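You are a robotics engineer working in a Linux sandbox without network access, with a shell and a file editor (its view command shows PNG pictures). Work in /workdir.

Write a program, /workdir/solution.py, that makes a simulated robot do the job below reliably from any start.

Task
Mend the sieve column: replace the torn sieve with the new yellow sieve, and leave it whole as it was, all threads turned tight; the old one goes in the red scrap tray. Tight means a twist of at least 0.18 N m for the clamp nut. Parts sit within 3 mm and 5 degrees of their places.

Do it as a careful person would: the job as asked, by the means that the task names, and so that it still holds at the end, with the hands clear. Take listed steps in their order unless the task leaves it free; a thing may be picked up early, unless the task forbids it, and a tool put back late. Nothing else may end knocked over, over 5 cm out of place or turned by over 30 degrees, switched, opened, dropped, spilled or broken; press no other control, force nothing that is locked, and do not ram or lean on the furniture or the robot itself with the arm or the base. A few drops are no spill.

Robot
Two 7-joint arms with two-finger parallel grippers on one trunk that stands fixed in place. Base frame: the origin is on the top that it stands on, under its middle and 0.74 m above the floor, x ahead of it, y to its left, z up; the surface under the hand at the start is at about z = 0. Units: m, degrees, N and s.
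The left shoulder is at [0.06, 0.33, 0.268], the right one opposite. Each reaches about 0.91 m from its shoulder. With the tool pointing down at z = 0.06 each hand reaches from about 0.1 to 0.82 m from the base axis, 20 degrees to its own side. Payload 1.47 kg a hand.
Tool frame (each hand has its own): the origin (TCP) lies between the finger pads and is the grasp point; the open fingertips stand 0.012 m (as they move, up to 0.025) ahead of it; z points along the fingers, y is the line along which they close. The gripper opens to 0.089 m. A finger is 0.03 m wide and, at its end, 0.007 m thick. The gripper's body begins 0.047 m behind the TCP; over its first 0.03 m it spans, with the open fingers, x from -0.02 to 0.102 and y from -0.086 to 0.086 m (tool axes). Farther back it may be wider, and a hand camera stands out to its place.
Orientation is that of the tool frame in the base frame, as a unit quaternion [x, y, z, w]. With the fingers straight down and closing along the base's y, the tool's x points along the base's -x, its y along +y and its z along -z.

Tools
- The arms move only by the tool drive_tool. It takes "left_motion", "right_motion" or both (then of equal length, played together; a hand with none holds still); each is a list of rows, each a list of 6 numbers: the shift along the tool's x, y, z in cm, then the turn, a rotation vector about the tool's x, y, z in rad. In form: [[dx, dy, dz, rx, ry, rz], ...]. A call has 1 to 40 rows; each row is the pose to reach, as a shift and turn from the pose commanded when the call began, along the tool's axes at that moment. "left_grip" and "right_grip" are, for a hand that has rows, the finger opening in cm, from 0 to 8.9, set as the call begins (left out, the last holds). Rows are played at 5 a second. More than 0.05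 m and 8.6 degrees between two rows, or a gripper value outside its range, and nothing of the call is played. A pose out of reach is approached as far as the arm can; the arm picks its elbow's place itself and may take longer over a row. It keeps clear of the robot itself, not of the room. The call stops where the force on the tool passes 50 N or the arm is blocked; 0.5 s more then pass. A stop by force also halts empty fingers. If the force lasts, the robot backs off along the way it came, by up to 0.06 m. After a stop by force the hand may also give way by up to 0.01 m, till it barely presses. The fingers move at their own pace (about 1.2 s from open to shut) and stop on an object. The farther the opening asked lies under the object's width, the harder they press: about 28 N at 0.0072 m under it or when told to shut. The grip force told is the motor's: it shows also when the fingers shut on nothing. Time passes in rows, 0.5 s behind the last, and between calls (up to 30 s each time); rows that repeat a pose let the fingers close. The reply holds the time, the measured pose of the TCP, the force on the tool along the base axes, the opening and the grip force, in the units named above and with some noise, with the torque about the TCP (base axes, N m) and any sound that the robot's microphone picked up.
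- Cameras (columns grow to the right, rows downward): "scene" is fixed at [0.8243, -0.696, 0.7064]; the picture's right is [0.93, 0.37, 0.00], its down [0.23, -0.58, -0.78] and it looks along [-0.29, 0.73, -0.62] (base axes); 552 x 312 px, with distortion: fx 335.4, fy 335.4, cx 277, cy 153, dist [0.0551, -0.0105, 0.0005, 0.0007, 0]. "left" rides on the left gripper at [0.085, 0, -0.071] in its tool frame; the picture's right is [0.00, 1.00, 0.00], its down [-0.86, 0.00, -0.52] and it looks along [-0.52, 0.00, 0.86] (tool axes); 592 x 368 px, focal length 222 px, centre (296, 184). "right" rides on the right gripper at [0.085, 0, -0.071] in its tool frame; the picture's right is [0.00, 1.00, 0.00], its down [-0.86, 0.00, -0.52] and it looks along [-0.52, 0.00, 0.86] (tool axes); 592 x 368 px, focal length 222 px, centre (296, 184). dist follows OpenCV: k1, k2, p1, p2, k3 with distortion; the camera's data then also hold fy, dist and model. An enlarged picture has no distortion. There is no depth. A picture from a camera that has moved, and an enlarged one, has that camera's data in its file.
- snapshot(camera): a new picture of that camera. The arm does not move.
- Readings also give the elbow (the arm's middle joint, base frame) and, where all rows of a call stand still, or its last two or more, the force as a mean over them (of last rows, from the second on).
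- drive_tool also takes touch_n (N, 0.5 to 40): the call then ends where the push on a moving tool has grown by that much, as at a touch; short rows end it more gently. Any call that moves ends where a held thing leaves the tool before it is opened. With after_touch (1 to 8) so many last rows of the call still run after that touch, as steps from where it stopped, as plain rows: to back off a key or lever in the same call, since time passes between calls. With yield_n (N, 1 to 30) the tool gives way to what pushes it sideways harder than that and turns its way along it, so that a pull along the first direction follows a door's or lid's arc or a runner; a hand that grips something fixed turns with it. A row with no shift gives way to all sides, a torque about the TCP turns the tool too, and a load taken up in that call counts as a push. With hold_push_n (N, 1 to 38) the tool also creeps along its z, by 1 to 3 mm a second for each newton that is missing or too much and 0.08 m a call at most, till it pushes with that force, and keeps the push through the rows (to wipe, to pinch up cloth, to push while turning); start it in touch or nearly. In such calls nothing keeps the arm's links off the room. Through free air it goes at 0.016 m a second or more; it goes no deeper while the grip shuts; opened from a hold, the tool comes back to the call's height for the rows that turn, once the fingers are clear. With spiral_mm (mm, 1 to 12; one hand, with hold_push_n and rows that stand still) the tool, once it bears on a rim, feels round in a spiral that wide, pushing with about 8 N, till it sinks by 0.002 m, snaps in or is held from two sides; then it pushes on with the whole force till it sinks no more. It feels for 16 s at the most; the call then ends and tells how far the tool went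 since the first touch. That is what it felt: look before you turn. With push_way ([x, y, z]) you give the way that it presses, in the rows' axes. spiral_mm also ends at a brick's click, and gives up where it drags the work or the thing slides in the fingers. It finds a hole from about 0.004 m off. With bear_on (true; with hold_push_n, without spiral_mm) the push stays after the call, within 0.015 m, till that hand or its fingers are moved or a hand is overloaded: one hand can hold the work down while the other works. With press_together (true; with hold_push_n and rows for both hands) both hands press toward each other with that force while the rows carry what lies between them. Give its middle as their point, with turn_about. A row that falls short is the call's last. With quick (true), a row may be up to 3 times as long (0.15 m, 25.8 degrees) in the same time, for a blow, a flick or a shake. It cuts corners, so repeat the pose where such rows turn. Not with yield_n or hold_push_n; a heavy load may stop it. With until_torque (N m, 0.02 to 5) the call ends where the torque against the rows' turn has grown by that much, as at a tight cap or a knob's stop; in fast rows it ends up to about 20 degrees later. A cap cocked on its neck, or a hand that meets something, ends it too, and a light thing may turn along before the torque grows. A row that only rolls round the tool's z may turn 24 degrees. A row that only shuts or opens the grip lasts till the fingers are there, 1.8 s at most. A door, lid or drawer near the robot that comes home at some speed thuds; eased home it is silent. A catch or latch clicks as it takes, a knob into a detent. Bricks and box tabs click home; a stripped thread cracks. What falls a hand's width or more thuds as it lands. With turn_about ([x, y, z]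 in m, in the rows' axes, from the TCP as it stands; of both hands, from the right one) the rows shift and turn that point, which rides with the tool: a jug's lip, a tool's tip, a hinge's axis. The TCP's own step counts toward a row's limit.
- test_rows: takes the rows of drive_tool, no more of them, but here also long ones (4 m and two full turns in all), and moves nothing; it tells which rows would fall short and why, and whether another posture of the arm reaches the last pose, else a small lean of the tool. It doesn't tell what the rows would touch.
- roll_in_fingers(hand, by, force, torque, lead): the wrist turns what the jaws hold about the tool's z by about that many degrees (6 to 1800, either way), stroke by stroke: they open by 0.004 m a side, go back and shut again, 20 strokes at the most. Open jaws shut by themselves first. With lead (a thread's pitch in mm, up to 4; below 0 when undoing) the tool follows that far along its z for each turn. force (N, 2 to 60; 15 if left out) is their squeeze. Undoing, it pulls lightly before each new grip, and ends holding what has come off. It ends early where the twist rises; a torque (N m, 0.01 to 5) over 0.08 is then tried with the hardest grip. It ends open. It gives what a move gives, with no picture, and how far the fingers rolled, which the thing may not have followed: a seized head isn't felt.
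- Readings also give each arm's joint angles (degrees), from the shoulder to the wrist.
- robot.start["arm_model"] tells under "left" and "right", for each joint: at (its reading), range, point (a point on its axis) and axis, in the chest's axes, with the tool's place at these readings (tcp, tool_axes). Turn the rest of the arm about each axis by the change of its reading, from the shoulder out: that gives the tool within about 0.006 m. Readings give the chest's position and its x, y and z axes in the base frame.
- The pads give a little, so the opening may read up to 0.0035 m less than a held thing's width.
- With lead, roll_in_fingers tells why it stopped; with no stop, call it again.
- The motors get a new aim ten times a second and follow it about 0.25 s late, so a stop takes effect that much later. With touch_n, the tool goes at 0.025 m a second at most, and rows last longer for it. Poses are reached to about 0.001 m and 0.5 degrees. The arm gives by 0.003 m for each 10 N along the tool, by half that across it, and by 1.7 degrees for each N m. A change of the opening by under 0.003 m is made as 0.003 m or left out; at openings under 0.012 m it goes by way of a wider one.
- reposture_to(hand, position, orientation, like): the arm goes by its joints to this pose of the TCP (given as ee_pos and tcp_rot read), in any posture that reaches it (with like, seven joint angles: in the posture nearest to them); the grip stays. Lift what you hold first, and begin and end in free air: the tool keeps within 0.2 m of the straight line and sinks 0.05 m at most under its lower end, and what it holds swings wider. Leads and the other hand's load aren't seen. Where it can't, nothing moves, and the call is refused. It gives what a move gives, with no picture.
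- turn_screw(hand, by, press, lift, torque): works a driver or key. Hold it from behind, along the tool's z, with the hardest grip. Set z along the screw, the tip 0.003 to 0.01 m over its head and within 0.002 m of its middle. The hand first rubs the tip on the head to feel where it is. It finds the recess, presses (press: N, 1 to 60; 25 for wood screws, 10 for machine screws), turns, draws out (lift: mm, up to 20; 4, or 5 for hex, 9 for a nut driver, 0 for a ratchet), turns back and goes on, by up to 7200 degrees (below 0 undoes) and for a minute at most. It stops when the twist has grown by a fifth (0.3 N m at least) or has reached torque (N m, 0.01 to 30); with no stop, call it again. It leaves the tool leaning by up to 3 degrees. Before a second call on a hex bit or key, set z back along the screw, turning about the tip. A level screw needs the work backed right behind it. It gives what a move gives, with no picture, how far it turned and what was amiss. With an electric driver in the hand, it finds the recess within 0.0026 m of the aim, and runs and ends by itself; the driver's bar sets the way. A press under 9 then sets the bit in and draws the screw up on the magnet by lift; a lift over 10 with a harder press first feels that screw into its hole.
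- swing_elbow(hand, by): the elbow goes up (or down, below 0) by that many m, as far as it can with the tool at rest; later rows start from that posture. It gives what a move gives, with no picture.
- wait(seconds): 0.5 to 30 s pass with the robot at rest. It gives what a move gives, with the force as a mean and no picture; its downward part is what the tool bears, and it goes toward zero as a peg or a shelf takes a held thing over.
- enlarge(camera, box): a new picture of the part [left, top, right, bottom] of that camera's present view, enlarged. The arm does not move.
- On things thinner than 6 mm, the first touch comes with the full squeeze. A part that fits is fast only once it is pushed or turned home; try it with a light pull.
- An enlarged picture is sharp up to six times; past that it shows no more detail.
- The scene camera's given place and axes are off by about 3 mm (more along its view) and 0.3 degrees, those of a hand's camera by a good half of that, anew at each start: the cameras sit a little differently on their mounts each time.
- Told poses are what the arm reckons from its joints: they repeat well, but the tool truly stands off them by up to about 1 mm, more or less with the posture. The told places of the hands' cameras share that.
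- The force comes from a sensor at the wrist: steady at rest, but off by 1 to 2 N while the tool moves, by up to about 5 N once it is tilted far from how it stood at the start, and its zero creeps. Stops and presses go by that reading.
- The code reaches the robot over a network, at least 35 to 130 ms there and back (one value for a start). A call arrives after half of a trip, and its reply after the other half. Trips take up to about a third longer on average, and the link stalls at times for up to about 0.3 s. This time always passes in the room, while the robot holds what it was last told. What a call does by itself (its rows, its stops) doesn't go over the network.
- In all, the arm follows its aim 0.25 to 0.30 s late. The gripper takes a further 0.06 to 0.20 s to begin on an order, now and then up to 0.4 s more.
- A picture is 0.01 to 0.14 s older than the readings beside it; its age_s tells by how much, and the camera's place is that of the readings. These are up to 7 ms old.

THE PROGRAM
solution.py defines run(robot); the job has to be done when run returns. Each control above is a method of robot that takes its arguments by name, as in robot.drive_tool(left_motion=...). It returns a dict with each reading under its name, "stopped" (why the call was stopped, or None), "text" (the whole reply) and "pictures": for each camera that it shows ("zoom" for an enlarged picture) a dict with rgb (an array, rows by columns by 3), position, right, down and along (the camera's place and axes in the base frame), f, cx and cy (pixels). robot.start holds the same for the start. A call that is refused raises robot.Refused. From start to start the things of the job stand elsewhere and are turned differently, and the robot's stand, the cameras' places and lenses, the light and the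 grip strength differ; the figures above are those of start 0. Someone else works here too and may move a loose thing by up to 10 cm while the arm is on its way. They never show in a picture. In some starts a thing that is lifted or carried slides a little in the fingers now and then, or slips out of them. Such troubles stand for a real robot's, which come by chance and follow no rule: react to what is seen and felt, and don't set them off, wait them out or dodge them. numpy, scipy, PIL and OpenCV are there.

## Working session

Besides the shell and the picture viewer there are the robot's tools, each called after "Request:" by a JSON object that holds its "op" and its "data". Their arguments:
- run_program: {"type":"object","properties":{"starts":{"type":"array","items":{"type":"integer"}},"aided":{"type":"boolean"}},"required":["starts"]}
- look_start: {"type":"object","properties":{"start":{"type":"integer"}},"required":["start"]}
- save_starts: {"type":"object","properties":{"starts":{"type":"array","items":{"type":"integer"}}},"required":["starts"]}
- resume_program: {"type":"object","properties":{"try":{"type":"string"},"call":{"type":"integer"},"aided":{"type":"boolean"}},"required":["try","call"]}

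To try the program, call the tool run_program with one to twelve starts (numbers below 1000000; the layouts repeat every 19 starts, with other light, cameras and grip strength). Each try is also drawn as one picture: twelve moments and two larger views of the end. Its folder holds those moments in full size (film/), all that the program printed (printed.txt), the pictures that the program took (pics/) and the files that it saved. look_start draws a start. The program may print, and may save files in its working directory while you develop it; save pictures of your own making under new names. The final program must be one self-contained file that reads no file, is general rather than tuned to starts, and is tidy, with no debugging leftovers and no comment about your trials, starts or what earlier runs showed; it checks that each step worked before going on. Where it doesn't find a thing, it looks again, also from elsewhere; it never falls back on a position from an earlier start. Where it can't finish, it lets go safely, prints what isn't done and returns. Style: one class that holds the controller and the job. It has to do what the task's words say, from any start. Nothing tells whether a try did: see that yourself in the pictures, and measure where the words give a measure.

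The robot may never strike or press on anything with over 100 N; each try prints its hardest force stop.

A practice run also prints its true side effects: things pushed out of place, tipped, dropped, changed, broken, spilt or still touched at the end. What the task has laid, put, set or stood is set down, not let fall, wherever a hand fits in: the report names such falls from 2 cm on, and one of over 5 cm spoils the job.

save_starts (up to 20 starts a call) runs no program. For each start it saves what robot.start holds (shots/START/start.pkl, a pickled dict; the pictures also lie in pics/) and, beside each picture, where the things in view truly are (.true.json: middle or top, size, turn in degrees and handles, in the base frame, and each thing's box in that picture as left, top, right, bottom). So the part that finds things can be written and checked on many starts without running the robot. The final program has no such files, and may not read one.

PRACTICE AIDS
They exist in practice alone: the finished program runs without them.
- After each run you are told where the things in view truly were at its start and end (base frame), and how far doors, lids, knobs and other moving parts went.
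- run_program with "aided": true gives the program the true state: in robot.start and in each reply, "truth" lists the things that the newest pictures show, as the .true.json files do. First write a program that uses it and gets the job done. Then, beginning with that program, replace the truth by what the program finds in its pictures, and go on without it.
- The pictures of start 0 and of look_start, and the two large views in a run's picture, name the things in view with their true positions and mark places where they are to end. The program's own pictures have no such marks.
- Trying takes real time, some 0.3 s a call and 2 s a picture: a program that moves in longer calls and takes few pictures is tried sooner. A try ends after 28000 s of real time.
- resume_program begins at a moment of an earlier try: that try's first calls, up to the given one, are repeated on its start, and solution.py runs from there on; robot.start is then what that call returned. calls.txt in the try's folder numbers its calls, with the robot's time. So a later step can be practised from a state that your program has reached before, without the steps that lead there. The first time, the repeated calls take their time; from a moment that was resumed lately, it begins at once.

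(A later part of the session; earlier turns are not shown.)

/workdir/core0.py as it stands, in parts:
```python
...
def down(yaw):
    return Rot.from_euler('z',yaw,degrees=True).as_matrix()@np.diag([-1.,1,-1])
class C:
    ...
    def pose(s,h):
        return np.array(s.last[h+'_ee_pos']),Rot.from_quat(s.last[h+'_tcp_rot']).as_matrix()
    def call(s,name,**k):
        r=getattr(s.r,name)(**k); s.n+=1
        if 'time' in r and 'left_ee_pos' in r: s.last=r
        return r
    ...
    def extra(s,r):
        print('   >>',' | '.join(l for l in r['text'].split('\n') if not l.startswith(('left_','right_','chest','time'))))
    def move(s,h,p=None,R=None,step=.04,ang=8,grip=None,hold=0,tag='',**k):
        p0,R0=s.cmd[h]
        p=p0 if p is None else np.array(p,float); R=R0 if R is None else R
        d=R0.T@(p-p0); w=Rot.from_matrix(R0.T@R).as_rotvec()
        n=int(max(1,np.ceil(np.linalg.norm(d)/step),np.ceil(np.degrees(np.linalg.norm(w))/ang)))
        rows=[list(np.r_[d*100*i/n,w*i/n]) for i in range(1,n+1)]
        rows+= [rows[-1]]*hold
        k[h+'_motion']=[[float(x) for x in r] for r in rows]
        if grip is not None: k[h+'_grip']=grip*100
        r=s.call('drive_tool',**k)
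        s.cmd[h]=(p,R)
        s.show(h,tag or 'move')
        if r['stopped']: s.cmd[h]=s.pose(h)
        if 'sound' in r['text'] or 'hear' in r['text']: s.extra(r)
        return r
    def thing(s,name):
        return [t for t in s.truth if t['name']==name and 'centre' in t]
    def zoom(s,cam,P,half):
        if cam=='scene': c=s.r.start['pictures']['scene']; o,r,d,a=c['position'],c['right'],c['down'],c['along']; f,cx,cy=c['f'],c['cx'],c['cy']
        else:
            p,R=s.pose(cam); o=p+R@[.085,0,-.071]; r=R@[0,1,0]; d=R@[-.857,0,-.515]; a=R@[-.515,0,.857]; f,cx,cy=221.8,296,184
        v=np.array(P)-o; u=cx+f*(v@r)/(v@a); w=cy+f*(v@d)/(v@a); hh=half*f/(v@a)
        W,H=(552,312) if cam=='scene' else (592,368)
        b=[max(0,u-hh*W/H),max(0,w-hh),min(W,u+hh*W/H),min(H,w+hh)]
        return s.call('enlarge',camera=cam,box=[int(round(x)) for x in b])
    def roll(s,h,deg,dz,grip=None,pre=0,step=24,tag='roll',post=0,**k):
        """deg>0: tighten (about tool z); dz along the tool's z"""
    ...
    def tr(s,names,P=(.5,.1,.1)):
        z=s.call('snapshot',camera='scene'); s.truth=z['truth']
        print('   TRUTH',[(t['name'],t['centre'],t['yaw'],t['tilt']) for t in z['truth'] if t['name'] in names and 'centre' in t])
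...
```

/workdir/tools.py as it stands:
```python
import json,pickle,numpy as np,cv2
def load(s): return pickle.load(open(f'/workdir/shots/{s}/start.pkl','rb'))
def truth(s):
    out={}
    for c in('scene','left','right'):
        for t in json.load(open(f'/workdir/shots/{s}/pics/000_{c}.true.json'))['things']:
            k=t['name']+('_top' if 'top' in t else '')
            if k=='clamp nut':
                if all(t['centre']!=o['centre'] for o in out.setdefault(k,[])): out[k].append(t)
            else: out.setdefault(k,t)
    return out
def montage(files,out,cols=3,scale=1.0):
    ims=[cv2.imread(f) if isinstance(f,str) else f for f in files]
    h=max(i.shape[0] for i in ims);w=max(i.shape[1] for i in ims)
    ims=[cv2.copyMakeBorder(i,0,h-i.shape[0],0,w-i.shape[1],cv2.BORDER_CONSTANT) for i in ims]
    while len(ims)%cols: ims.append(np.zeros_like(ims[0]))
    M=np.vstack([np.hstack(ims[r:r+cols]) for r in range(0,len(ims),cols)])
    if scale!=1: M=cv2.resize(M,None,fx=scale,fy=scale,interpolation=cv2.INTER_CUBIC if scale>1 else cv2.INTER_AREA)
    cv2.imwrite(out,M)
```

```bash
cd /workdir; head -42 runs/006_start1/printed.txt | cut -c1-200; python3 -c "
from tools import *;import glob
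f=sorted(glob.glob('runs/006_start1/pics/*.png'))[3:]
f=[x for x in f if 'scene' not in x]; print([x[-12:] for x in f])
montage(f,'v/m.png',4,.75)"
```

```text
move 1 [ 0.3497 -0.2503  0.3601] e [-0.3 -0.3  0.1] [ 0.1 -0.1  0.2] F [-0.1, -0.1, 0.0] T [0.01, -0.01, 0.0] op 0.089 0.0 q7 -68.5 
[(0.0282, 27.9), (0.0282, 27.5), (0.0282, 28.0), (0.0275, 28.3), (0.0275, 27.8), (0.0272, 27.6), (0.0272, 28.3), (0.0269, 27.6)]
move 20 [0.4857 0.1421 0.2416] e [-0.3  0.1  0.5] [-0.1 -0.1  0.1] F [-0.1, 0.1, -0.4] T [-0.01, 0.0, 0.0] op 0.0269 28.1 q7 143.9 
roll 21 [0.4859 0.1421 0.2415] e [-0.1  0.1  0.4] [ 0.1 -0.3 -0.2] F [-0.2, 0.1, -0.1] T [-0.02, -0.03, 0.01] op 0.0269 27.6 q7 -105.6 
move 24 [0.42   0.2607 0.241 ] e [ 0.   0.7 -0.1] [-0.2  0.1  0. ] F [0.0, 0.2, -0.2] T [-0.05, -0.01, 0.01] op 0.0269 27.4 q7 -161.7 
move 25 [0.4202 0.2603 0.0485] e [0.2 0.3 0.5] [-0.1  0.   0. ] F [0.1, -0.2, -0.3] T [0.01, 0.0, 0.01] op 0.0269 27.9 q7 -169.9 
touch 26 [0.4206 0.26   0.037 ] e [0.6 0.  7. ] [-0.1  0.1  0. ] F [-0.3, 0.1, 0.8] T [0.0, 0.0, 0.0] op 0.0269 28.0 q7 -171.5 stopped in row 8 (left hand): the force on the tool changed by as much as
move 27 [0.4206 0.26   0.0369] e [ 0.   0.  -0.1] [0. 0. 0.] F [0.1, 0.0, 0.3] T [-0.01, 0.01, 0.01] op 0.0448 0.0 q7 -171.5 
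move 28 [0.42   0.2608 0.0871] e [-0.6  0.8  0.1] [ 0.  -0.1 -0. ] F [0.0, 0.5, 0.2] T [-0.09, 0.0, 0.0] op 0.0448 0.0 q7 -166.1 
move 30 [0.4186 0.2602 0.2504] e [-1.4  0.2  0.4] [ 0.1 -0.1  0. ] F [0.0, 0.0, 0.3] T [-0.01, 0.0, 0.0] op 0.0448 0.1 q7 -161.9 
[(0.0282, 27.5), (0.0282, 28.1), (0.0275, 28.1), (0.0275, 27.6), (0.0272, 28.1), (0.0272, 28.2), (0.0269, 27.6), (0.0262, 28.1)]
move 49 [0.5834 0.0541 0.242 ] e [-0.6  1.1  0.9] [-0.3 -0.1 -0.3] F [0.0, 0.5, 0.0] T [-0.09, -0.01, -0.01] op 0.0262 27.8 q7 128.5 
roll 50 [0.5836 0.0542 0.2419] e [-0.4  1.2  0.8] [ 0.2  0.1 -0.4] F [0.0, 0.2, 0.0] T [-0.05, 0.0, 0.01] op 0.0262 28.0 q7 -107.6 
move 53 [0.4195 0.3199 0.2416] e [-0.5 -0.1  0.5] [ 0.2 -0.1  0. ] F [0.1, 0.2, 0.0] T [-0.04, 0.0, 0.01] op 0.0262 28.3 q7 -166.4 
move 54 [0.4199 0.3202 0.0478] e [-0.1  0.2 -0.2] [ 0.2 -0.1  0. ] F [0.0, 0.2, 0.3] T [-0.05, 0.0, 0.01] op 0.0262 27.5 q7 -136.4 
touch 55 [0.4204 0.3203 0.0367] e [0.4 0.3 6.7] [ 0.2 -0.1  0. ] F [0.1, 0.1, 0.8] T [0.0, 0.0, 0.0] op 0.0262 28.2 q7 -135.4 stopped in row 8 (left hand): the force on the tool changed by as much as 
move 56 [0.4204 0.3203 0.0366] e [ 0.   0.  -0.1] [0. 0. 0.] F [0.0, 0.1, 0.5] T [-0.03, 0.0, 0.01] op 0.0448 0.1 q7 -135.4 
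move 57 [0.4201 0.3204 0.0862] e [-0.3  0.1 -0.5] [0. 0. 0.] F [0.0, 0.2, 0.1] T [-0.05, -0.02, 0.0] op 0.0448 0.1 q7 -139.4 
move 59 [0.4189 0.3196 0.2489] e [-1.1 -0.4 -1.1] [-0.1 -0.2  0. ] F [0.0, 0.1, 0.4] T [-0.04, -0.02, -0.01] op 0.0448 0.0 q7 -144.0 
real 660.5397279262543
move 60 [0.5345 0.0973 0.2488] e [-0.5 -0.2 -1.2] [-0.2 -0.2 -0.1] F [-0.3, 0.5, -0.1] T [-0.09, -0.02, 0.01] op 0.0448 0.1 q7 -90.0 
move 63 [0.5349 0.0971 0.2484] e [-0.1 -0.4 -1.6] [ 0.1 -0.  -0.3] F [0.1, 0.4, 0.2] T [-0.06, 0.02, 0.0] op 0.0397 0.1 q7 -3.8 
move 64 [0.5349 0.0969 0.1828] e [-0.1 -0.6 -1.2] [ 0.1 -0.  -0.1] F [0.0, 0.2, 0.2] T [-0.04, -0.01, 0.01] op 0.0397 0.1 q7 -0.2 
move 65 [0.5349 0.0969 0.1828] e [-0.1 -0.6 -1.2] [ 0.1 -0.  -0.1] F [0.2, 0.1, 0.3] T [-0.07, -0.03, 0.02] op 0.024 28.0 q7 -0.2 
move 67 [0.5346 0.0975 0.2193] e [-0.4  0.  -0.7] [ 0.1 -0.  -0.1] F [-0.2, 0.1, -0.9] T [-0.03, -0.03, 0.0] op 0.024 27.6 q7 -2.4 
   TRUTH [('sieve cover', [0.535, 0.098, 0.146], 138.0, 0), ('clamp bar', [0.534, 0.098, 0.2], 138.0, 0), ('clamp nut', [0.421, 0.32, 0.017], 0.0, 0), ('clamp nut', [0.42, 0.255, 0.013], -2.0, 27)]
move 71 [0.499  0.4284 0.2199] e [-1.  -1.6 -0.1] [ 0.   0.  -0.3] F [-0.1, 0.1, -0.5] T [-0.03, -0.02, -0.01] op 0.024 27.6 q7 -105.8 
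move 72 [0.5009 0.4295 0.0443] e [ 0.9 -0.5  1.3] [ 0.3  0.5 -0.3] F [-0.1, 0.9, 3.9] T [-0.34, -0.07, 0.02] op 0.024 27.8 q7 -87.4 
touch 73 [0.5001 0.4293 0.042 ] e [ 0.1 -0.7 17. ] [ 0.4  0.2 -0.2] F [0.5, 0.5, 1.4] T [-0.02, -0.02, -0.03] op 0.024 27.4 q7 -86.7 stopped in row 4 (left hand): the force on the tool changed by as m
move 74 [0.4993 0.4297 0.042 ] e [-0.8  0.4  0. ] [-0.4 -0.2  0. ] F [-0.1, 0.4, 0.5] T [-0.08, -0.02, 0.0] op 0.0403 0.0 q7 -86.3 
move 75 [0.4991 0.4302 0.0914] e [-1.   0.9 -0.6] [-0.4 -0.2 -0.2] F [0.0, 0.2, 0.1] T [-0.03, 0.02, 0.0] op 0.0403 0.0 q7 -92.5 
move 77 [0.4998 0.4298 0.2497] e [-0.2 -0.2 -0.3] [-0.2 -0.3  0. ] F [0.2, 0.5, 0.0] T [-0.08, 0.03, -0.01] op 0.0403 0.1 q7 -106.8 
move 78 [0.5351 0.0972 0.2468] e [ 0.1 -0.3 -3.2] [-0.7 -0.1 -0.1] F [0.3, 0.5, 0.4] T [-0.09, 0.03, 0.01] op 0.0803 0.0 q7 -91.6 
move 81 [0.5343 0.0974 0.2172] e [-0.7 -0.1 -2.8] [-0.2 -0.4  0. ] F [0.1, 0.3, 0.2] T [-0.05, 0.01, 0.0] op 0.0803 0.0 q7 -47.4 
move 82 [0.5341 0.0976 0.1363] e [-0.9  0.1 -2.7] [-0.2 -0.4  0.1] F [0.2, 0.1, 0.4] T [-0.03, 0.04, 0.0] op 0.0803 0.0 q7 -42.8 
move 84 [0.5342 0.0976 0.1365] e [-0.8  0.1 -2.5] [-0.2 -0.4  0.1] F [0.2, 0.0, 0.6] T [-0.02, 0.01, 0.01] op 0.0602 27.2 q7 -42.8 
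move 86 [0.534  0.0975 0.1527] e [-1.   0.  -2.3] [-0.2 -0.4  0.1] F [0.2, 0.2, -0.1] T [-0.04, 0.02, 0.0] op 0.0602 27.0 q7 -43.6 
   TRUTH [('green sieve', [0.535, 0.098, 0.077], 138.0, 0), ('red sieve', [0.534, 0.098, 0.141], 138.0, 0), ('sieve cover', [0.534, 0.098, 0.163], 138.0, 0), ('torn sieve', [0.534, 0.098, 0.101], 138.
real 725.5788924694061
['032_zoom.png', '033_zoom.png', '041_zoom.png', '072_zoom.png', '073_zoom.png', '080_zoom.png', '083_zoom.png', '084_zoom.png', '089_left.png', '091_zoom.png', '092_zoom.png', '099_left.png', '103_zoom.png', '104_zoom.png', '107_zoom.png', '109_zoom.png', '113_zoom.png']
```

View /workdir/v/m.png

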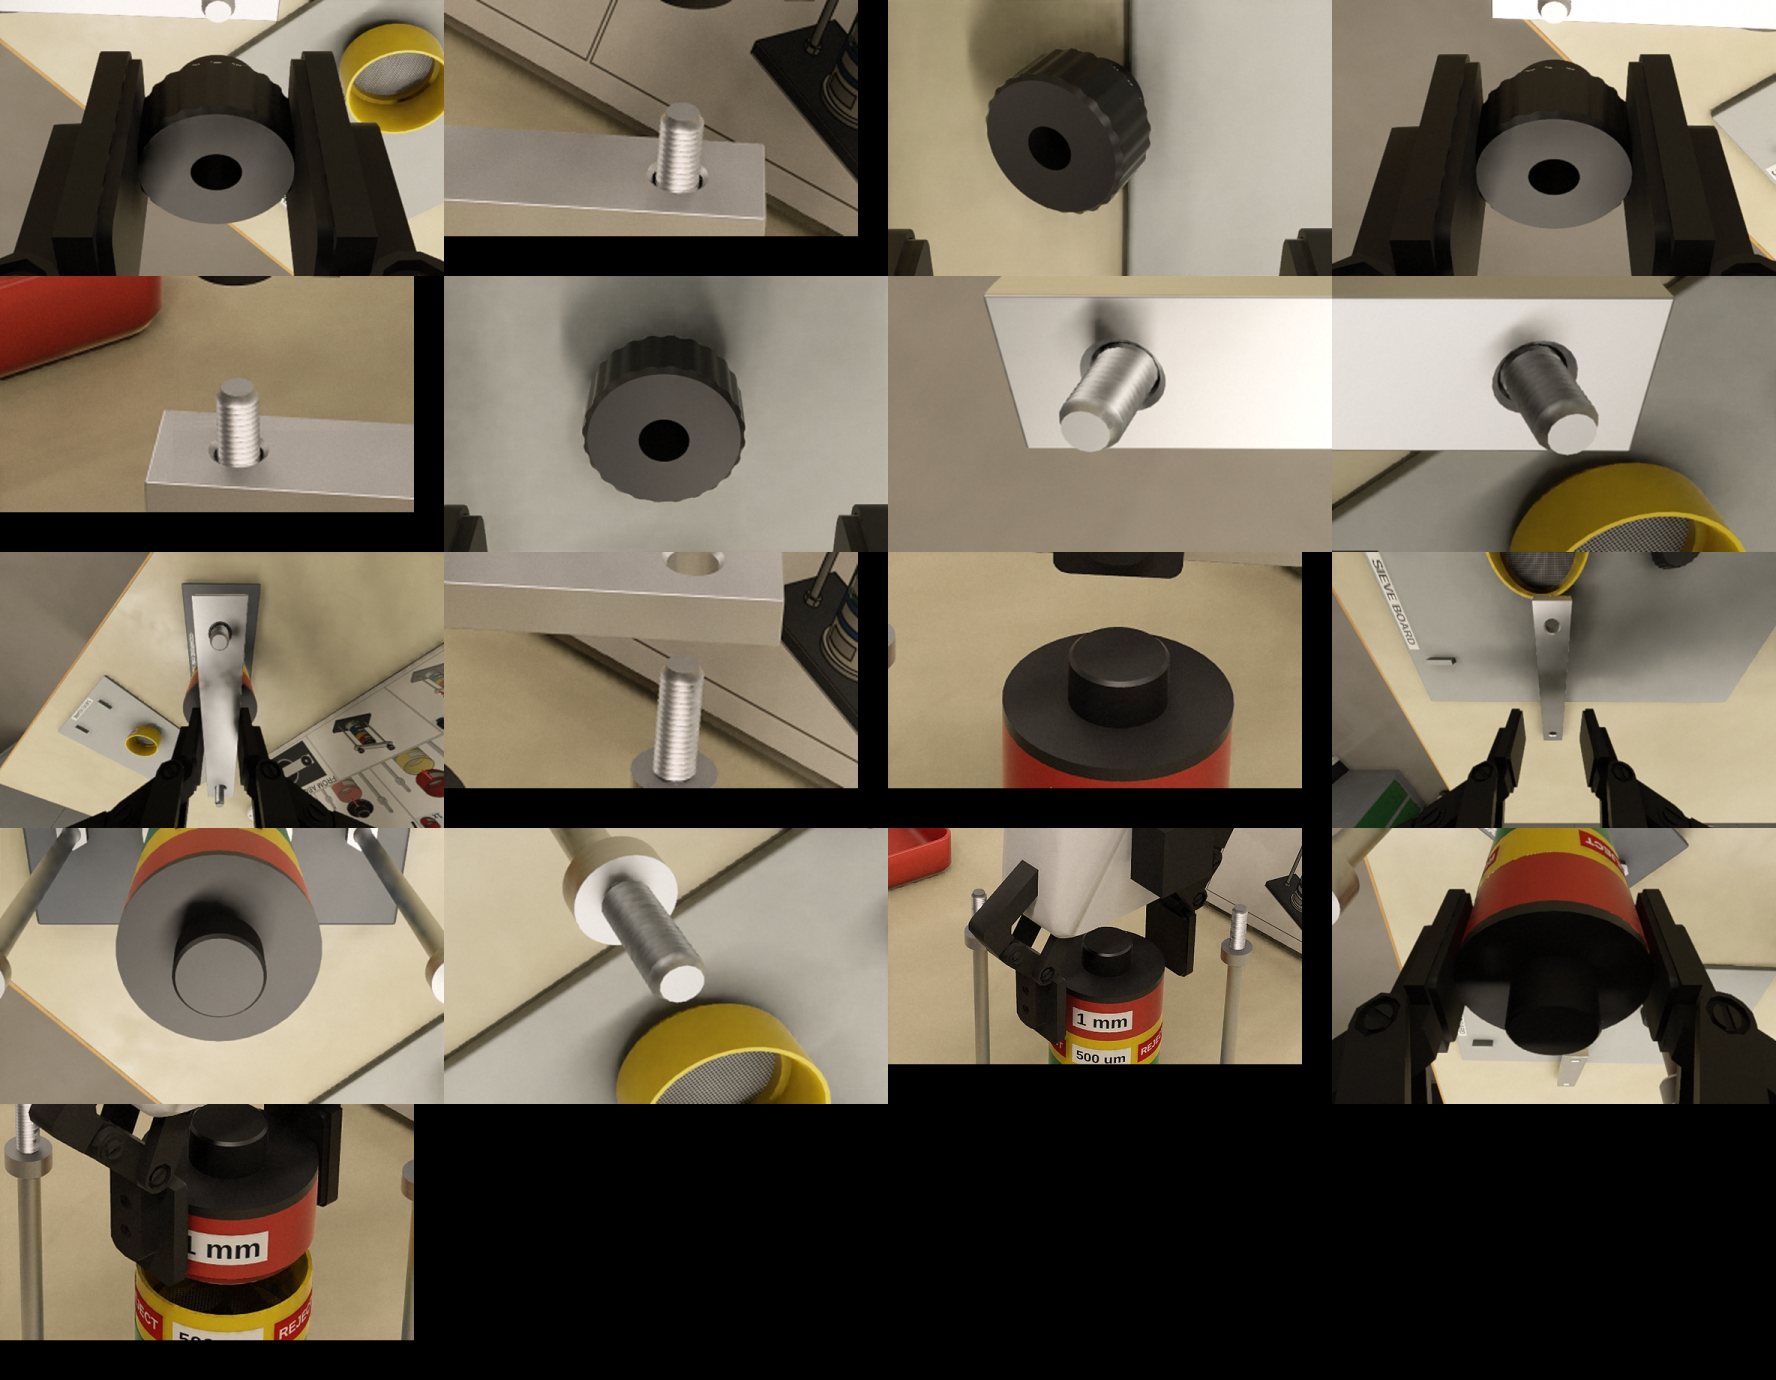

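```bash
cd /workdir; cat > e1.py <<'E'
import time
def run(robot):
    print('begin',time.time())
    c=C(robot); h='left'
    t=time.time()
    def lap(n):
        nonlocal t
        print('   ',n,round(time.time()-t,2),'sim',c.last['time']); t=time.time()
    c.move(h,[.5,.25,.25],down(0)); lap('move')
    P=np.array([.5,.25,.25])
    for k in range(3):
        for i in range(3):
            e=P-c.pose(h)[0]
            c.move(h,c.cmd[h][0]+e); print('  resid',np.round((c.pose(h)[0]-P)*1e3,1))
        lap('3 small')
        P=P+[.02,.01,-.03]; c.move(h,P)
    c.roll(h,-290,0); lap('roll')
    c.roll(h,290,0); lap('roll')
    c.call('snapshot',camera=h); lap('snap')
    c.call('snapshot',camera='scene'); lap('snap scene')
    c.zoom(h,[.5,.25,.1],.03); lap('zoom')
    c.call('wait',seconds=3); lap('wait')
    print('end',time.time())
E
cat core0.py e1.py > solution.py
```

```text
(no output)
```

Request:
{"op": "run_program", "data": {"starts": [2,3,4,5]}}

```text
start 2: the program ran to its end; ended at 25 s after 19 calls; force stops 0; side effects: none; picture: runs/007_start2/film.png
truly, at the start (base frame, m): sieve clamp middle [0.511, -0.116, 0.091], turned 35.0 degrees; white fines pan middle [0.511, -0.116, 0.029], turned 35.0 degrees; blue sieve middle [0.511, -0.116, 0.053], turned 35.0 degrees; green sieve middle [0.511, -0.116, 0.077], turned 35.0 degrees; yellow sieve middle [0.476, 0.295, 0.021], turned 91.0 degrees; red sieve middle [0.511, -0.116, 0.125], turned 35.0 degrees; sieve cover middle [0.511, -0.116, 0.146], turned 35.0 degrees; clamp bar middle [0.511, -0.116, 0.164], turned 35.0 degrees; clamp nut middle [0.458, -0.154, 0.179], turned 35.0 degrees; clamp nut middle [0.565, -0.078, 0.179], turned 35.0 degrees; torn sieve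 middle [0.511, -0.116, 0.101], turned 35.0 degrees; red scrap tray top [0.486, -0.31, 0.004], turned 74.0 degrees; leaflet middle [0.187, -0.02, 0.133], turned 94.0 degrees; drying pan middle [0.26, -0.315, 0.012], turned -79.0 degrees; red scrap tray middle [0.486, -0.31, 0.015], turned 74.0 degrees
truly, at the end (base frame, m): sieve clamp middle [0.511, -0.116, 0.091], turned 35.0 degrees; white fines pan middle [0.511, -0.116, 0.029], turned 35.0 degrees; blue sieve middle [0.511, -0.116, 0.053], turned 35.0 degrees; green sieve middle [0.511, -0.116, 0.077], turned 35.0 degrees; yellow sieve middle [0.476, 0.295, 0.021], turned 91.0 degrees; red sieve middle [0.511, -0.116, 0.125], turned 35.0 degrees; sieve cover middle [0.511, -0.116, 0.146], turned 35.0 degrees; clamp bar middle [0.511, -0.116, 0.164], turned 35.0 degrees; clamp nut middle [0.458, -0.154, 0.179], turned 35.0 degrees; clamp nut middle [0.565, -0.078, 0.179], turned 35.0 degrees; torn sieve middle [0.511, -0.116, 0.101], turned 35.0 degrees; red scrap tray top [0.486, -0.31, 0.004], turned 74.0 degrees; sieve board middle [0.437, 0.33, 0.007], turned 91.0 degrees; leaflet middle [0.187, -0.02, 0.133], turned 94.0 degrees; drying pan middle [0.26, -0.315, 0.012], turned -79.0 degrees; red scrap tray middle [0.486, -0.31, 0.015], turned 74.0 degrees
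begin 1798813547.004275
move 1 [0.5002 0.2483 0.25  ] e [ 0.2 -1.7  0. ] [-0.1  0.   0. ] F [0.0, 0.0, -0.1] T [0.0, 0.0, 0.0] op 0.0888 0.1 q7 -167.0 
    move 2.11 sim 2.9
move 2 [0.4993 0.2508 0.2503] e [-0.5 -0.9  0.3] [-0.1  0.   0. ] F [0.0, 0.0, -0.3] T [0.0, 0.0, 0.0] op 0.0888 0.1 q7 -167.2 
  resid [-0.7  0.8  0.3]
move 3 [0.5009 0.2508 0.2501] e [ 0.4 -0.1  0.4] [-0.1  0.   0. ] F [-0.1, 0.1, -0.3] T [-0.01, -0.01, 0.0] op 0.0888 0.0 q7 -167.3 
  resid [0.9 0.8 0.1]
move 4 [0.5002 0.25   0.2499] e [ 0.6 -0.1  0.3] [-0.1  0.   0. ] F [-0.2, 0.2, -0.2] T [-0.04, -0.03, 0.0] op 0.0888 0.1 q7 -167.2 
  resid [ 0.2  0.  -0.1]
    3 small 2.68 sim 6.3
move 5 [0.5204 0.2597 0.2197] e [ 0.4 -0.3 -0.3] [-0.1  0.1  0. ] F [0.0, 0.0, -0.3] T [0.01, -0.01, 0.01] op 0.0888 0.1 q7 -171.2 
move 6 [0.5197 0.2599 0.2202] e [ 0.1 -0.4 -0.1] [-0.1  0.   0. ] F [-0.1, 0.1, -0.2] T [-0.02, -0.01, 0.0] op 0.0888 0.0 q7 -171.1 
  resid [-0.3 -0.1  0.2]
move 7 [0.5198 0.26   0.2202] e [-0.1 -0.4  0.1] [-0.1  0.   0. ] F [-0.1, 0.0, -0.2] T [0.0, -0.02, -0.01] op 0.0888 0.1 q7 -171.1 
  resid [-0.2  0.   0.2]
move 8 [0.5198 0.26   0.2202] e [-0.3 -0.4  0.3] [-0.1  0.   0. ] F [0.0, 0.0, -0.1] T [-0.01, 0.01, -0.01] op 0.0888 0.0 q7 -171.1 
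  resid [-0.2  0.   0.2]
    3 small 2.56 sim 9.8
move 9 [0.5407 0.2699 0.1899] e [ 0.7 -0.1 -0.1] [-0.1  0.  -0.1] F [0.1, 0.2, -0.1] T [-0.03, 0.02, -0.01] op 0.0888 0.0 q7 -175.4 
move 10 [0.5399 0.2703 0.1904] e [0.6 0.2 0.3] [-0.1  0.   0. ] F [0.1, 0.2, -0.2] T [-0.03, 0.02, -0.01] op 0.0888 0.0 q7 -175.4 
  resid [-0.1  0.3  0.4]
move 11 [0.5391 0.2696 0.1901] e [-0.3 -0.2  0.4] [-0.1  0.   0. ] F [0.1, 0.1, -0.4] T [-0.02, 0.03, -0.01] op 0.0888 0.0 q7 -175.2 
  resid [-0.9 -0.4  0.1]
move 12 [0.5406 0.2694 0.1903] e [ 0.3 -0.8  0.7] [-0.1  0.   0. ] F [0.0, 0.1, -0.4] T [-0.02, 0.0, 0.0] op 0.0888 0.1 q7 -175.3 
  resid [ 0.6 -0.6  0.3]
    3 small 2.8 sim 13.4
move 13 [0.561  0.2793 0.1603] e [ 1.  -0.7  0.3] [0.1 0.  0.1] F [0.1, 0.1, -0.2] T [-0.02, 0.01, -0.02] op 0.0888 0.0 q7 -175.3 
roll 14 [0.5604 0.2799 0.1605] e [ 0.4 -0.1  0.5] [ 0.  -0.2 -0.4] F [0.4, -0.2, -0.2] T [0.02, 0.05, 0.0] op 0.0888 0.1 q7 110.4 
    roll 3.08 sim 17.7
roll 15 [0.5603 0.2795 0.1606] e [ 0.3 -0.5  0.6] [ 0.2 -0.2  0.2] F [-0.2, 0.4, -0.2] T [-0.05, -0.03, -0.01] op 0.0888 0.0 q7 -174.8 
    roll 2.61 sim 21.1
    snap 0.58 sim 21.1
    snap scene 0.42 sim 21.1
    zoom 0.38 sim 21.1
    wait 2.44 sim 25.0
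end 1798813566.6581514

start 3: the program ran to its end; ended at 23 s after 19 calls; force stops 0; side effects: none; picture: runs/007_start3/film.png
truly, at the start (base frame, m): sieve clamp middle [0.488, 0.15, 0.091], turned 148.0 degrees; white fines pan middle [0.488, 0.15, 0.029], turned 148.0 degrees; blue sieve middle [0.488, 0.15, 0.053], turned 148.0 degrees; green sieve middle [0.488, 0.15, 0.077], turned 148.0 degrees; yellow sieve middle [0.485, 0.357, 0.021], turned 88.0 degrees; red sieve middle [0.488, 0.15, 0.125], turned 148.0 degrees; sieve cover middle [0.488, 0.15, 0.146], turned 148.0 degrees; clamp bar middle [0.488, 0.15, 0.164], turned 148.0 degrees; clamp nut middle [0.544, 0.114, 0.179], turned 148.0 degrees; clamp nut middle [0.433, 0.185, 0.179], turned 148.0 degrees; torn sieve middle [0.488, 0.15, 0.101], turned 148.0 degrees; red scrap tray top [0.501, -0.218, 0.004], turned 110.0 degrees; drying pan middle [0.26, -0.265, 0.012], turned -79.0 degrees; leaflet middle [0.174, 0.059, 0.133], turned 90.0 degrees; red scrap tray middle [0.501, -0.218, 0.015], turned 110.0 degrees; support block middle [0.12, -0.425, 0.015], turned 178.0 degrees
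truly, at the end (base frame, m): sieve clamp middle [0.488, 0.15, 0.091], turned 148.0 degrees; white fines pan middle [0.488, 0.15, 0.029], turned 148.0 degrees; blue sieve middle [0.488, 0.15, 0.053], turned 148.0 degrees; green sieve middle [0.488, 0.15, 0.077], turned 148.0 degrees; yellow sieve middle [0.485, 0.357, 0.021], turned 88.0 degrees; red sieve middle [0.488, 0.15, 0.125], turned 148.0 degrees; sieve cover middle [0.488, 0.15, 0.146], turned 148.0 degrees; clamp bar middle [0.488, 0.15, 0.164], turned 148.0 degrees; clamp nut middle [0.544, 0.114, 0.179], turned 148.0 degrees; torn sieve middle [0.488, 0.15, 0.101], turned 148.0 degrees; red scrap tray top [0.501, -0.218, 0.004], turned 110.0 degrees; sieve board middle [0.448, 0.394, 0.007], turned 88.0 degrees; drying pan middle [0.26, -0.265, 0.012], turned -79.0 degrees; red scrap tray middle [0.501, -0.218, 0.015], turned 110.0 degrees; support block middle [0.12, -0.425, 0.015], turned 178.0 degrees; leaflet middle [0.174, 0.059, 0.133], turned 90.0 degrees
begin 1798813547.4903314
move 1 [0.4997 0.2504 0.2496] e [-0.3  0.4 -0.4] [-0.1  0.3  0. ] F [0.5, 0.1, -0.4] T [-0.01, 0.07, 0.0] op 0.0887 0.0 q7 -160.7 
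    move 1.84 sim 2.0
move 2 [0.4998 0.2502 0.25  ] e [-0.5  0.6 -0.4] [0. 0. 0.] F [0.5, 0.3, 0.1] T [-0.05, 0.08, -0.01] op 0.0887 0.0 q7 -160.4 
  resid [-0.2  0.2  0. ]
move 3 [0.5006 0.2492 0.2509] e [ 0.1 -0.2  0.5] [0. 0. 0.] F [0.5, 0.1, -0.1] T [-0.01, 0.08, 0.0] op 0.0887 0.0 q7 -160.5 
  resid [ 0.6 -0.8  0.9]
move 4 [0.4998 0.2499 0.2501] e [-0.1 -0.3  0.6] [0. 0. 0.] F [0.1, 0.1, -0.2] T [-0.01, 0.01, 0.0] op 0.0887 0.1 q7 -160.4 
  resid [-0.2 -0.1  0.1]
    3 small 2.01 sim 4.6
move 5 [0.5203 0.2606 0.2203] e [0.3 0.6 0.3] [ 0.   0.1 -0.1] F [0.2, -0.4, -0.1] T [0.07, 0.02, 0.0] op 0.0887 0.0 q7 -170.9 
move 6 [0.5197 0.2596 0.2198] e [0.  0.2 0.1] [0. 0. 0.] F [0.3, 0.0, 0.1] T [0.01, 0.04, 0.01] op 0.0887 0.1 q7 -170.3 
  resid [-0.3 -0.4 -0.2]
move 7 [0.5202 0.2605 0.2198] e [ 0.2  0.7 -0.1] [0. 0. 0.] F [0.3, 0.2, 0.1] T [-0.03, 0.04, -0.01] op 0.0887 0.1 q7 -170.7 
  resid [ 0.2  0.5 -0.2]
move 8 [0.5195 0.2597 0.2199] e [-0.3  0.4 -0.2] [0. 0. 0.] F [0.4, -0.1, -0.1] T [0.02, 0.06, -0.01] op 0.0887 0.0 q7 -170.4 
  resid [-0.5 -0.3 -0.1]
    3 small 2.85 sim 8.0
move 9 [0.5399 0.2694 0.1898] e [-0.1 -0.6 -0.2] [0. 0. 0.] F [0.3, -0.1, 0.1] T [0.02, 0.05, 0.0] op 0.0887 0.2 q7 -175.1 
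move 10 [0.5399 0.2707 0.1902] e [-0.2  0.1  0. ] [0. 0. 0.] F [0.4, 0.1, 0.0] T [-0.02, 0.05, -0.01] op 0.0887 0.0 q7 -175.3 
  resid [-0.1  0.7  0.2]
move 11 [0.5407 0.27   0.1901] e [0.5 0.1 0.1] [0. 0. 0.] F [0.3, 0.2, 0.1] T [-0.02, 0.05, 0.0] op 0.0887 0.1 q7 -175.3 
  resid [0.7 0.  0.1]
move 12 [0.5398 0.2706 0.1901] e [0.3 0.7 0.2] [0. 0. 0.] F [0.2, 0.2, 0.1] T [-0.02, 0.03, 0.0] op 0.0887 0.1 q7 -175.3 
  resid [-0.2  0.6  0.1]
    3 small 3.0 sim 11.8
move 13 [0.5604 0.2804 0.1611] e [0.4 0.4 1.1] [0. 0. 0.] F [0.4, -0.2, 0.7] T [0.03, 0.06, 0.0] op 0.0887 0.1 q7 -175.4 
roll 14 [0.5598 0.2802 0.1599] e [-0.2  0.2 -0.1] [ 0.   0.  -0.2] F [0.3, -0.2, -0.4] T [0.03, 0.06, 0.0] op 0.0887 0.1 q7 110.1 
    roll 3.17 sim 16.0
roll 15 [0.5604 0.2805 0.16  ] e [0.4 0.5 0. ] [ 0.1 -0.1  0.3] F [0.1, 0.4, -0.1] T [-0.05, 0.02, 0.0] op 0.0887 0.1 q7 -175.0 
    roll 2.59 sim 19.2
    snap 0.49 sim 19.2
    snap scene 0.43 sim 19.2
    zoom 0.41 sim 19.2
    wait 2.66 sim 23.2
end 1798813566.931099

start 4: the program ran to its end; ended at 25 s after 19 calls; force stops 0; side effects: none; picture: runs/007_start4/film.png
truly, at the start (base frame, m): sieve clamp middle [0.517, -0.131, 0.091], turned 107.0 degrees; white fines pan middle [0.517, -0.131, 0.029], turned 107.0 degrees; blue sieve middle [0.517, -0.131, 0.053], turned 107.0 degrees; green sieve middle [0.517, -0.131, 0.077], turned 107.0 degrees; yellow sieve middle [0.559, 0.187, 0.021], turned 81.0 degrees; red sieve middle [0.517, -0.131, 0.125], turned 107.0 degrees; sieve cover middle [0.517, -0.131, 0.146], turned 107.0 degrees; clamp bar middle [0.517, -0.131, 0.164], turned 107.0 degrees; clamp nut middle [0.536, -0.194, 0.179], turned 107.0 degrees; clamp nut middle [0.497, -0.068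, 0.179], turned 107.0 degrees; torn sieve middle [0.517, -0.131, 0.101], turned 107.0 degrees; red scrap tray top [0.529, -0.385, 0.004], turned 97.0 degrees; leaflet middle [0.246, -0.129, 0.133], turned 84.0 degrees; sieve board middle [0.528, 0.228, 0.007], turned 81.0 degrees
truly, at the end (base frame, m): sieve clamp middle [0.517, -0.131, 0.091], turned 107.0 degrees; white fines pan middle [0.517, -0.131, 0.029], turned 107.0 degrees; blue sieve middle [0.517, -0.131, 0.053], turned 107.0 degrees; green sieve middle [0.517, -0.131, 0.077], turned 107.0 degrees; yellow sieve middle [0.559, 0.187, 0.021], turned 81.0 degrees; red sieve middle [0.517, -0.131, 0.125], turned 107.0 degrees; sieve cover middle [0.517, -0.131, 0.146], turned 107.0 degrees; clamp bar middle [0.517, -0.131, 0.164], turned 107.0 degrees; clamp nut middle [0.536, -0.194, 0.179], turned 107.0 degrees; clamp nut middle [0.497, -0.068, 0.179], turned 107.0 degrees; torn sieve middle [0.517, -0.131, 0.101], turned 107.0 degrees; red scrap tray top [0.529, -0.385, 0.004], turned 97.0 degrees; sieve board middle [0.528, 0.228, 0.007], turned 81.0 degrees; leaflet middle [0.246, -0.129, 0.133], turned 84.0 degrees
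begin 1798813547.040253
move 1 [0.4999 0.2502 0.2503] e [-0.1  0.2  0.3] [ 0.1  0.  -0.1] F [0.3, -0.4, -0.1] T [0.05, 0.04, 0.0] op 0.0889 0.0 q7 -167.3 
    move 1.92 sim 2.6
move 2 [0.4999 0.2503 0.2503] e [-0.2  0.5  0.6] [ 0.1  0.  -0.1] F [0.5, -0.8, -0.1] T [0.12, 0.08, 0.0] op 0.0889 0.1 q7 -167.3 
  resid [-0.1  0.3  0.3]
move 3 [0.5002 0.2491 0.2489] e [ 0.  -0.4 -0.5] [ 0.1  0.  -0.1] F [0.0, -0.6, 0.0] T [0.09, 0.01, 0.0] op 0.0889 0.0 q7 -167.3 
  resid [ 0.2 -0.9 -1.1]
move 4 [0.5004 0.2512 0.2505] e [0.4 0.8 0. ] [ 0.1  0.  -0.1] F [0.0, -0.2, -0.1] T [0.02, 0.0, 0.0] op 0.0889 0.1 q7 -167.4 
  resid [0.4 1.2 0.5]
    3 small 2.64 sim 5.9
move 5 [0.5202 0.2604 0.2206] e [0.2 0.4 0.6] [ 0.1  0.  -0.1] F [0.1, -0.4, -0.3] T [0.05, 0.01, 0.0] op 0.0889 0.1 q7 -171.3 
move 6 [0.5195 0.2598 0.2204] e [-0.3  0.2  1. ] [ 0.1 -0.1 -0.1] F [0.2, -0.2, 0.0] T [0.02, 0.04, 0.0] op 0.0889 0.0 q7 -171.1 
  resid [-0.5 -0.2  0.4]
move 7 [0.5203 0.2605 0.2191] e [-0.   0.7  0.1] [ 0.1  0.  -0.1] F [0.3, -0.4, -0.2] T [0.06, 0.04, 0.0] op 0.0889 0.0 q7 -171.2 
  resid [ 0.3  0.5 -0.9]
move 8 [0.5204 0.2592 0.2203] e [ 0.4 -0.1  0.4] [ 0.1  0.  -0.2] F [-0.1, -0.2, -0.2] T [0.02, -0.01, 0.0] op 0.0889 0.0 q7 -171.1 
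  resid [ 0.4 -0.8  0.3]
    3 small 2.52 sim 9.3
move 9 [0.5407 0.2709 0.1905] e [0.7 0.9 0.5] [ 0.1  0.  -0.2] F [-0.5, -0.2, -0.1] T [0.03, -0.07, 0.0] op 0.0889 0.1 q7 -175.4 
move 10 [0.5398 0.2692 0.19  ] e [0.5 0.1 0.5] [ 0.1 -0.1 -0.1] F [-0.3, -0.6, 0.0] T [0.08, -0.05, 0.0] op 0.0889 0.1 q7 -175.2 
  resid [-0.2 -0.8  0. ]
move 11 [0.5393 0.2701 0.19  ] e [-0.2  0.2  0.5] [ 0.1 -0.1 -0.1] F [-0.4, -1.0, 0.1] T [0.15, -0.05, -0.01] op 0.0889 0.1 q7 -175.2 
  resid [-0.7  0.1  0. ]
move 12 [0.5407 0.27   0.1901] e [0.5 0.2 0.6] [ 0.1 -0.1 -0.1] F [0.0, -0.8, -0.3] T [0.12, 0.0, 0.0] op 0.0889 0.0 q7 -175.3 
  resid [0.7 0.  0.1]
    3 small 3.18 sim 12.9
move 13 [0.561  0.2797 0.1606] e [ 1.  -0.3  0.6] [ 0.1  0.  -0.1] F [-0.1, -0.6, 0.0] T [0.07, -0.02, 0.0] op 0.0889 0.0 q7 -175.2 
roll 14 [0.5601 0.2808 0.1607] e [0.1 0.8 0.7] [-0.1 -0.1 -0.5] F [0.1, -0.1, 0.1] T [0.01, 0.01, 0.0] op 0.0889 0.1 q7 110.5 
    roll 3.57 sim 17.1
roll 15 [0.5598 0.28   0.1595] e [-0.2  0.  -0.5] [ 0.1 -0.2  0.2] F [0.1, -0.3, -0.2] T [0.04, 0.01, 0.0] op 0.0889 0.0 q7 -175.5 
    roll 2.87 sim 20.6
    snap 0.5 sim 20.6
    snap scene 0.49 sim 20.6
    zoom 0.43 sim 20.6
    wait 2.83 sim 24.6
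end 1798813567.9808638

start 5: the program ran to its end; ended at 23 s after 19 calls; force stops 0; side effects: none; picture: runs/007_start5/film.png
truly, at the start (base frame, m): sieve clamp middle [0.56, 0.015, 0.091], turned 132.0 degrees; white fines pan middle [0.56, 0.015, 0.029], turned 132.0 degrees; blue sieve middle [0.56, 0.015, 0.053], turned 132.0 degrees; green sieve middle [0.56, 0.015, 0.077], turned 132.0 degrees; yellow sieve middle [0.549, 0.315, 0.021], turned 93.0 degrees; red sieve middle [0.56, 0.015, 0.125], turned 132.0 degrees; sieve cover middle [0.56, 0.015, 0.146], turned 132.0 degrees; clamp bar middle [0.56, 0.015, 0.164], turned 132.0 degrees; clamp nut middle [0.604, -0.034, 0.179], turned 132.0 degrees; clamp nut middle [0.516, 0.064, 0.179], turned 132.0 degrees; torn sieve middle [0.56, 0.015, 0.101], turned 132.0 degrees; red scrap tray top [0.529, -0.271, 0.004], turned 104.0 degrees; leaflet middle [0.218, -0.017, 0.133], turned 84.0 degrees; drying pan middle [0.31, -0.315, 0.012], turned -79.0 degrees; red scrap tray middle [0.529, -0.271, 0.015], turned 104.0 degrees
truly, at the end (base frame, m): sieve clamp middle [0.56, 0.015, 0.091], turned 132.0 degrees; white fines pan middle [0.56, 0.015, 0.029], turned 132.0 degrees; blue sieve middle [0.56, 0.015, 0.053], turned 132.0 degrees; green sieve middle [0.56, 0.015, 0.077], turned 132.0 degrees; yellow sieve middle [0.549, 0.315, 0.021], turned 93.0 degrees; red sieve middle [0.56, 0.015, 0.125], turned 132.0 degrees; sieve cover middle [0.56, 0.015, 0.146], turned 132.0 degrees; clamp bar middle [0.56, 0.015, 0.164], turned 132.0 degrees; clamp nut middle [0.604, -0.034, 0.179], turned 132.0 degrees; clamp nut middle [0.516, 0.064, 0.179], turned 132.0 degrees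; torn sieve middle [0.56, 0.015, 0.101], turned 132.0 degrees; red scrap tray top [0.529, -0.271, 0.004], turned 104.0 degrees; sieve board middle [0.509, 0.349, 0.007], turned 93.0 degrees; leaflet middle [0.218, -0.017, 0.133], turned 84.0 degrees; drying pan middle [0.31, -0.315, 0.012], turned -79.0 degrees; red scrap tray middle [0.529, -0.271, 0.015], turned 104.0 degrees
begin 1798813547.4912636
move 1 [0.4997 0.2503 0.2499] e [-0.3  0.3 -0.1] [0.  0.  0.1] F [-0.2, -0.3, 0.0] T [0.03, -0.03, 0.0] op 0.0887 0.0 q7 -159.5 
    move 1.6 sim 2.0
move 2 [0.4997 0.2502 0.25  ] e [-0.6  0.5 -0.1] [ 0.  -0.1  0.1] F [0.1, -0.1, 0.1] T [0.01, 0.01, -0.01] op 0.0887 0.1 q7 -159.4 
  resid [-0.3  0.2  0. ]
move 3 [0.4999 0.2497 0.25  ] e [-0.7  0.2 -0.1] [ 0.  -0.1  0.1] F [0.0, 0.2, 0.0] T [-0.04, 0.01, 0.0] op 0.0887 0.0 q7 -159.4 
  resid [-0.1 -0.3  0. ]
move 4 [0.5011 0.2503 0.2498] e [ 0.4  0.5 -0.3] [ 0.  -0.1  0.1] F [-0.1, 0.1, 0.2] T [-0.02, -0.02, 0.0] op 0.0887 0.1 q7 -159.7 
  resid [ 1.1  0.3 -0.2]
    3 small 1.84 sim 4.5
move 5 [0.5194 0.261  0.2205] e [-0.6  1.   0.5] [0.  0.1 0. ] F [0.0, 0.6, -0.1] T [-0.07, 0.0, 0.0] op 0.0887 0.1 q7 -170.4 
move 6 [0.5201 0.2596 0.2203] e [-0.5  0.6  0.8] [-0.1  0.   0.1] F [0.0, 0.1, 0.1] T [-0.02, 0.0, 0.0] op 0.0887 0.1 q7 -170.5 
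  resid [ 0.1 -0.4  0.3]
move 7 [0.5199 0.2594 0.2191] e [-0.6  0.  -0.1] [-0.1  0.   0.1] F [0.0, 0.1, 0.2] T [-0.02, 0.01, 0.01] op 0.0887 0.0 q7 -170.6 
  resid [-0.1 -0.6 -0.9]
move 8 [0.5205 0.2605 0.2202] e [-0.1  0.5  0.1] [-0.1  0.   0.1] F [-0.1, 0.2, 0.1] T [-0.03, -0.01, -0.01] op 0.0887 0.0 q7 -170.9 
  resid [0.5 0.5 0.2]
    3 small 2.89 sim 8.1
move 9 [0.5398 0.2708 0.1901] e [-0.2  0.8  0.1] [-0.1  0.1  0.1] F [0.1, -0.1, 0.0] T [0.0, 0.02, 0.0] op 0.0887 0.0 q7 -175.4 
move 10 [0.5403 0.2698 0.1899] e [0.1 0.6 0. ] [-0.1  0.1  0.1] F [-0.1, -0.1, 0.1] T [0.01, -0.01, 0.01] op 0.0887 0.1 q7 -175.4 
  resid [ 0.3 -0.2 -0.1]
move 11 [0.5395 0.2692 0.1899] e [-0.4 -0.2 -0.1] [-0.1  0.1  0.1] F [0.0, 0.0, -0.1] T [0.0, 0.0, 0.0] op 0.0887 0.0 q7 -175.3 
  resid [-0.5 -0.8 -0.1]
move 12 [0.5399 0.2711 0.1899] e [-0.5  0.9 -0.2] [-0.1  0.1  0.1] F [-0.1, -0.1, 0.1] T [0.01, -0.01, 0.0] op 0.0887 0.0 q7 -175.4 
  resid [-0.1  1.1 -0.1]
    3 small 2.98 sim 11.8
move 13 [0.5598 0.2801 0.1594] e [-0.2  0.1 -0.6] [0.1 0.2 0. ] F [-0.3, 0.1, 0.2] T [-0.01, -0.03, 0.0] op 0.0887 0.0 q7 -175.4 
roll 14 [0.5604 0.2806 0.1602] e [0.4 0.6 0.2] [-0.1 -0.1 -0.4] F [0.1, 0.0, 0.0] T [-0.01, 0.0, 0.0] op 0.0887 0.1 q7 110.4 
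    roll 3.35 sim 16.1
roll 15 [0.5598 0.2797 0.1601] e [-0.2 -0.3  0.1] [-0.  -0.1  0.1] F [-0.2, -0.6, 0.1] T [0.08, -0.03, 0.0] op 0.0887 0.0 q7 -175.3 
    roll 2.56 sim 19.4
    snap 0.45 sim 19.4
    snap scene 0.46 sim 19.4
    zoom 0.39 sim 19.4
    wait 2.4 sim 23.3
end 1798813566.406156
```

```bash
cd /workdir; for d in $(ls -d runs/* | tail -4); do echo $d; grep -v '^move\|^roll' $d/printed.txt | tr '\n' ';'; echo; done
```

```text
runs/007_start2
begin 1798813547.004275;    move 2.11 sim 2.9;  resid [-0.7  0.8  0.3];  resid [0.9 0.8 0.1];  resid [ 0.2  0.  -0.1];    3 small 2.68 sim 6.3;  resid [-0.3 -0.1  0.2];  resid [-0.2  0.   0.2];  resid [-0.2  0.   0.2];    3 small 2.56 sim 9.8;  resid [-0.1  0.3  0.4];  resid [-0.9 -0.4  0.1];  resid [ 0.6 -0.6  0.3];    3 small 2.8 sim 13.4;    roll 3.08 sim 17.7;    roll 2.61 sim 21.1;    snap 0.58 sim 21.1;    snap scene 0.42 sim 21.1;    zoom 0.38 sim 21.1;    wait 2.44 sim 25.0;end 1798813566.6581514;
runs/007_start3
begin 1798813547.4903314;    move 1.84 sim 2.0;  resid [-0.2  0.2  0. ];  resid [ 0.6 -0.8  0.9];  resid [-0.2 -0.1  0.1];    3 small 2.01 sim 4.6;  resid [-0.3 -0.4 -0.2];  resid [ 0.2  0.5 -0.2];  resid [-0.5 -0.3 -0.1];    3 small 2.85 sim 8.0;  resid [-0.1  0.7  0.2];  resid [0.7 0.  0.1];  resid [-0.2  0.6  0.1];    3 small 3.0 sim 11.8;    roll 3.17 sim 16.0;    roll 2.59 sim 19.2;    snap 0.49 sim 19.2;    snap scene 0.43 sim 19.2;    zoom 0.41 sim 19.2;    wait 2.66 sim 23.2;end 1798813566.931099;
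runs/007_start4
begin 1798813547.040253;    move 1.92 sim 2.6;  resid [-0.1  0.3  0.3];  resid [ 0.2 -0.9 -1.1];  resid [0.4 1.2 0.5];    3 small 2.64 sim 5.9;  resid [-0.5 -0.2  0.4];  resid [ 0.3  0.5 -0.9];  resid [ 0.4 -0.8  0.3];    3 small 2.52 sim 9.3;  resid [-0.2 -0.8  0. ];  resid [-0.7  0.1  0. ];  resid [0.7 0.  0.1];    3 small 3.18 sim 12.9;    roll 3.57 sim 17.1;    roll 2.87 sim 20.6;    snap 0.5 sim 20.6;    snap scene 0.49 sim 20.6;    zoom 0.43 sim 20.6;    wait 2.83 sim 24.6;end 1798813567.9808638;
runs/007_start5
begin 1798813547.4912636;    move 1.6 sim 2.0;  resid [-0.3  0.2  0. ];  resid [-0.1 -0.3  0. ];  resid [ 1.1  0.3 -0.2];    3 small 1.84 sim 4.5;  resid [ 0.1 -0.4  0.3];  resid [-0.1 -0.6 -0.9];  resid [0.5 0.5 0.2];    3 small 2.89 sim 8.1;  resid [ 0.3 -0.2 -0.1];  resid [-0.5 -0.8 -0.1];  resid [-0.1  1.1 -0.1];    3 small 2.98 sim 11.8;    roll 3.35 sim 16.1;    roll 2.56 sim 19.4;    snap 0.45 sim 19.4;    snap scene 0.46 sim 19.4;    zoom 0.39 sim 19.4;    wait 2.4 sim 23.3;end 1798813566.406156;
```

```bash
cd /workdir; python3 - <<'E'
s=open('core0.py').read()
s=s.replace("""        if r['stopped']: s.cmd[h]=s.pose(h)
        if 'sound' in r['text'] or 'hear' in r['text']: s.extra(r)
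        return r
    def thing""","""        if r['stopped']:
            u=p-p0; t=(s.pose(h)[0]-p0)@u/max(u@u,1e-12); s.cmd[h]=(p0+u*t,R)
        if 'sound' in r['text'] or 'hear' in r['text']: s.extra(r)
        return r
    def thing""")
s=s.replace("""        if r['stopped']: s.cmd[h]=s.pose(h)
""","""        if r['stopped']:
            Rm=s.pose(h)[1]; a=np.arctan2(Rm[1,1],Rm[0,1]); s.cmd[h]=(np.r_[p0[:2],s.pose(h)[0][2]],down(np.degrees(a)-90)); s.extra(r)
""")
open('core0.py','w').write(s)
E
cat > e1.py <<'E'
def run(robot):
    c=C(robot); h='left'
    print(list(robot.start.keys())[-5:])
    c.cmd[h]=(np.array([.486,.142,.2411]),down(300))
    c.move(h,[.486,.142,.218])
    c.move(h,[.486,.142,.200],step=.001,touch_n=4,tag='touch')
    c.tr(['clamp nut'])
    c.move(h,c.cmd[h][0]-[0,0,.0012],hold=2)
    for i in range(9):
        r=c.roll(h,290,.00125*290/360,grip=0,pre=5,until_torque=.1,step=12 if i>=6 else 24)
        if r['stopped']: break
        if i in(0,1,6):
            p=c.cmd[h][0].copy()
            r=c.move(h,p+[0,0,.004],step=.001,touch_n=4,tag='pull')
            c.move(h,p)
            c.tr(['clamp nut'])
        c.quiet=True; c.roll(h,-290,0,grip=.042,pre=4,tag='back'); c.quiet=False
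    c.tr(['clamp nut','sieve clamp'])
    for i in range(14):
        r=c.roll(h,3,0,post=3,tag='step')
        if 'sound' in r['text']: c.extra(r)
    c.tr(['clamp nut','sieve clamp','clamp bar'])
E
cat core0.py e1.py > solution.py
```

```text
(no output)
```

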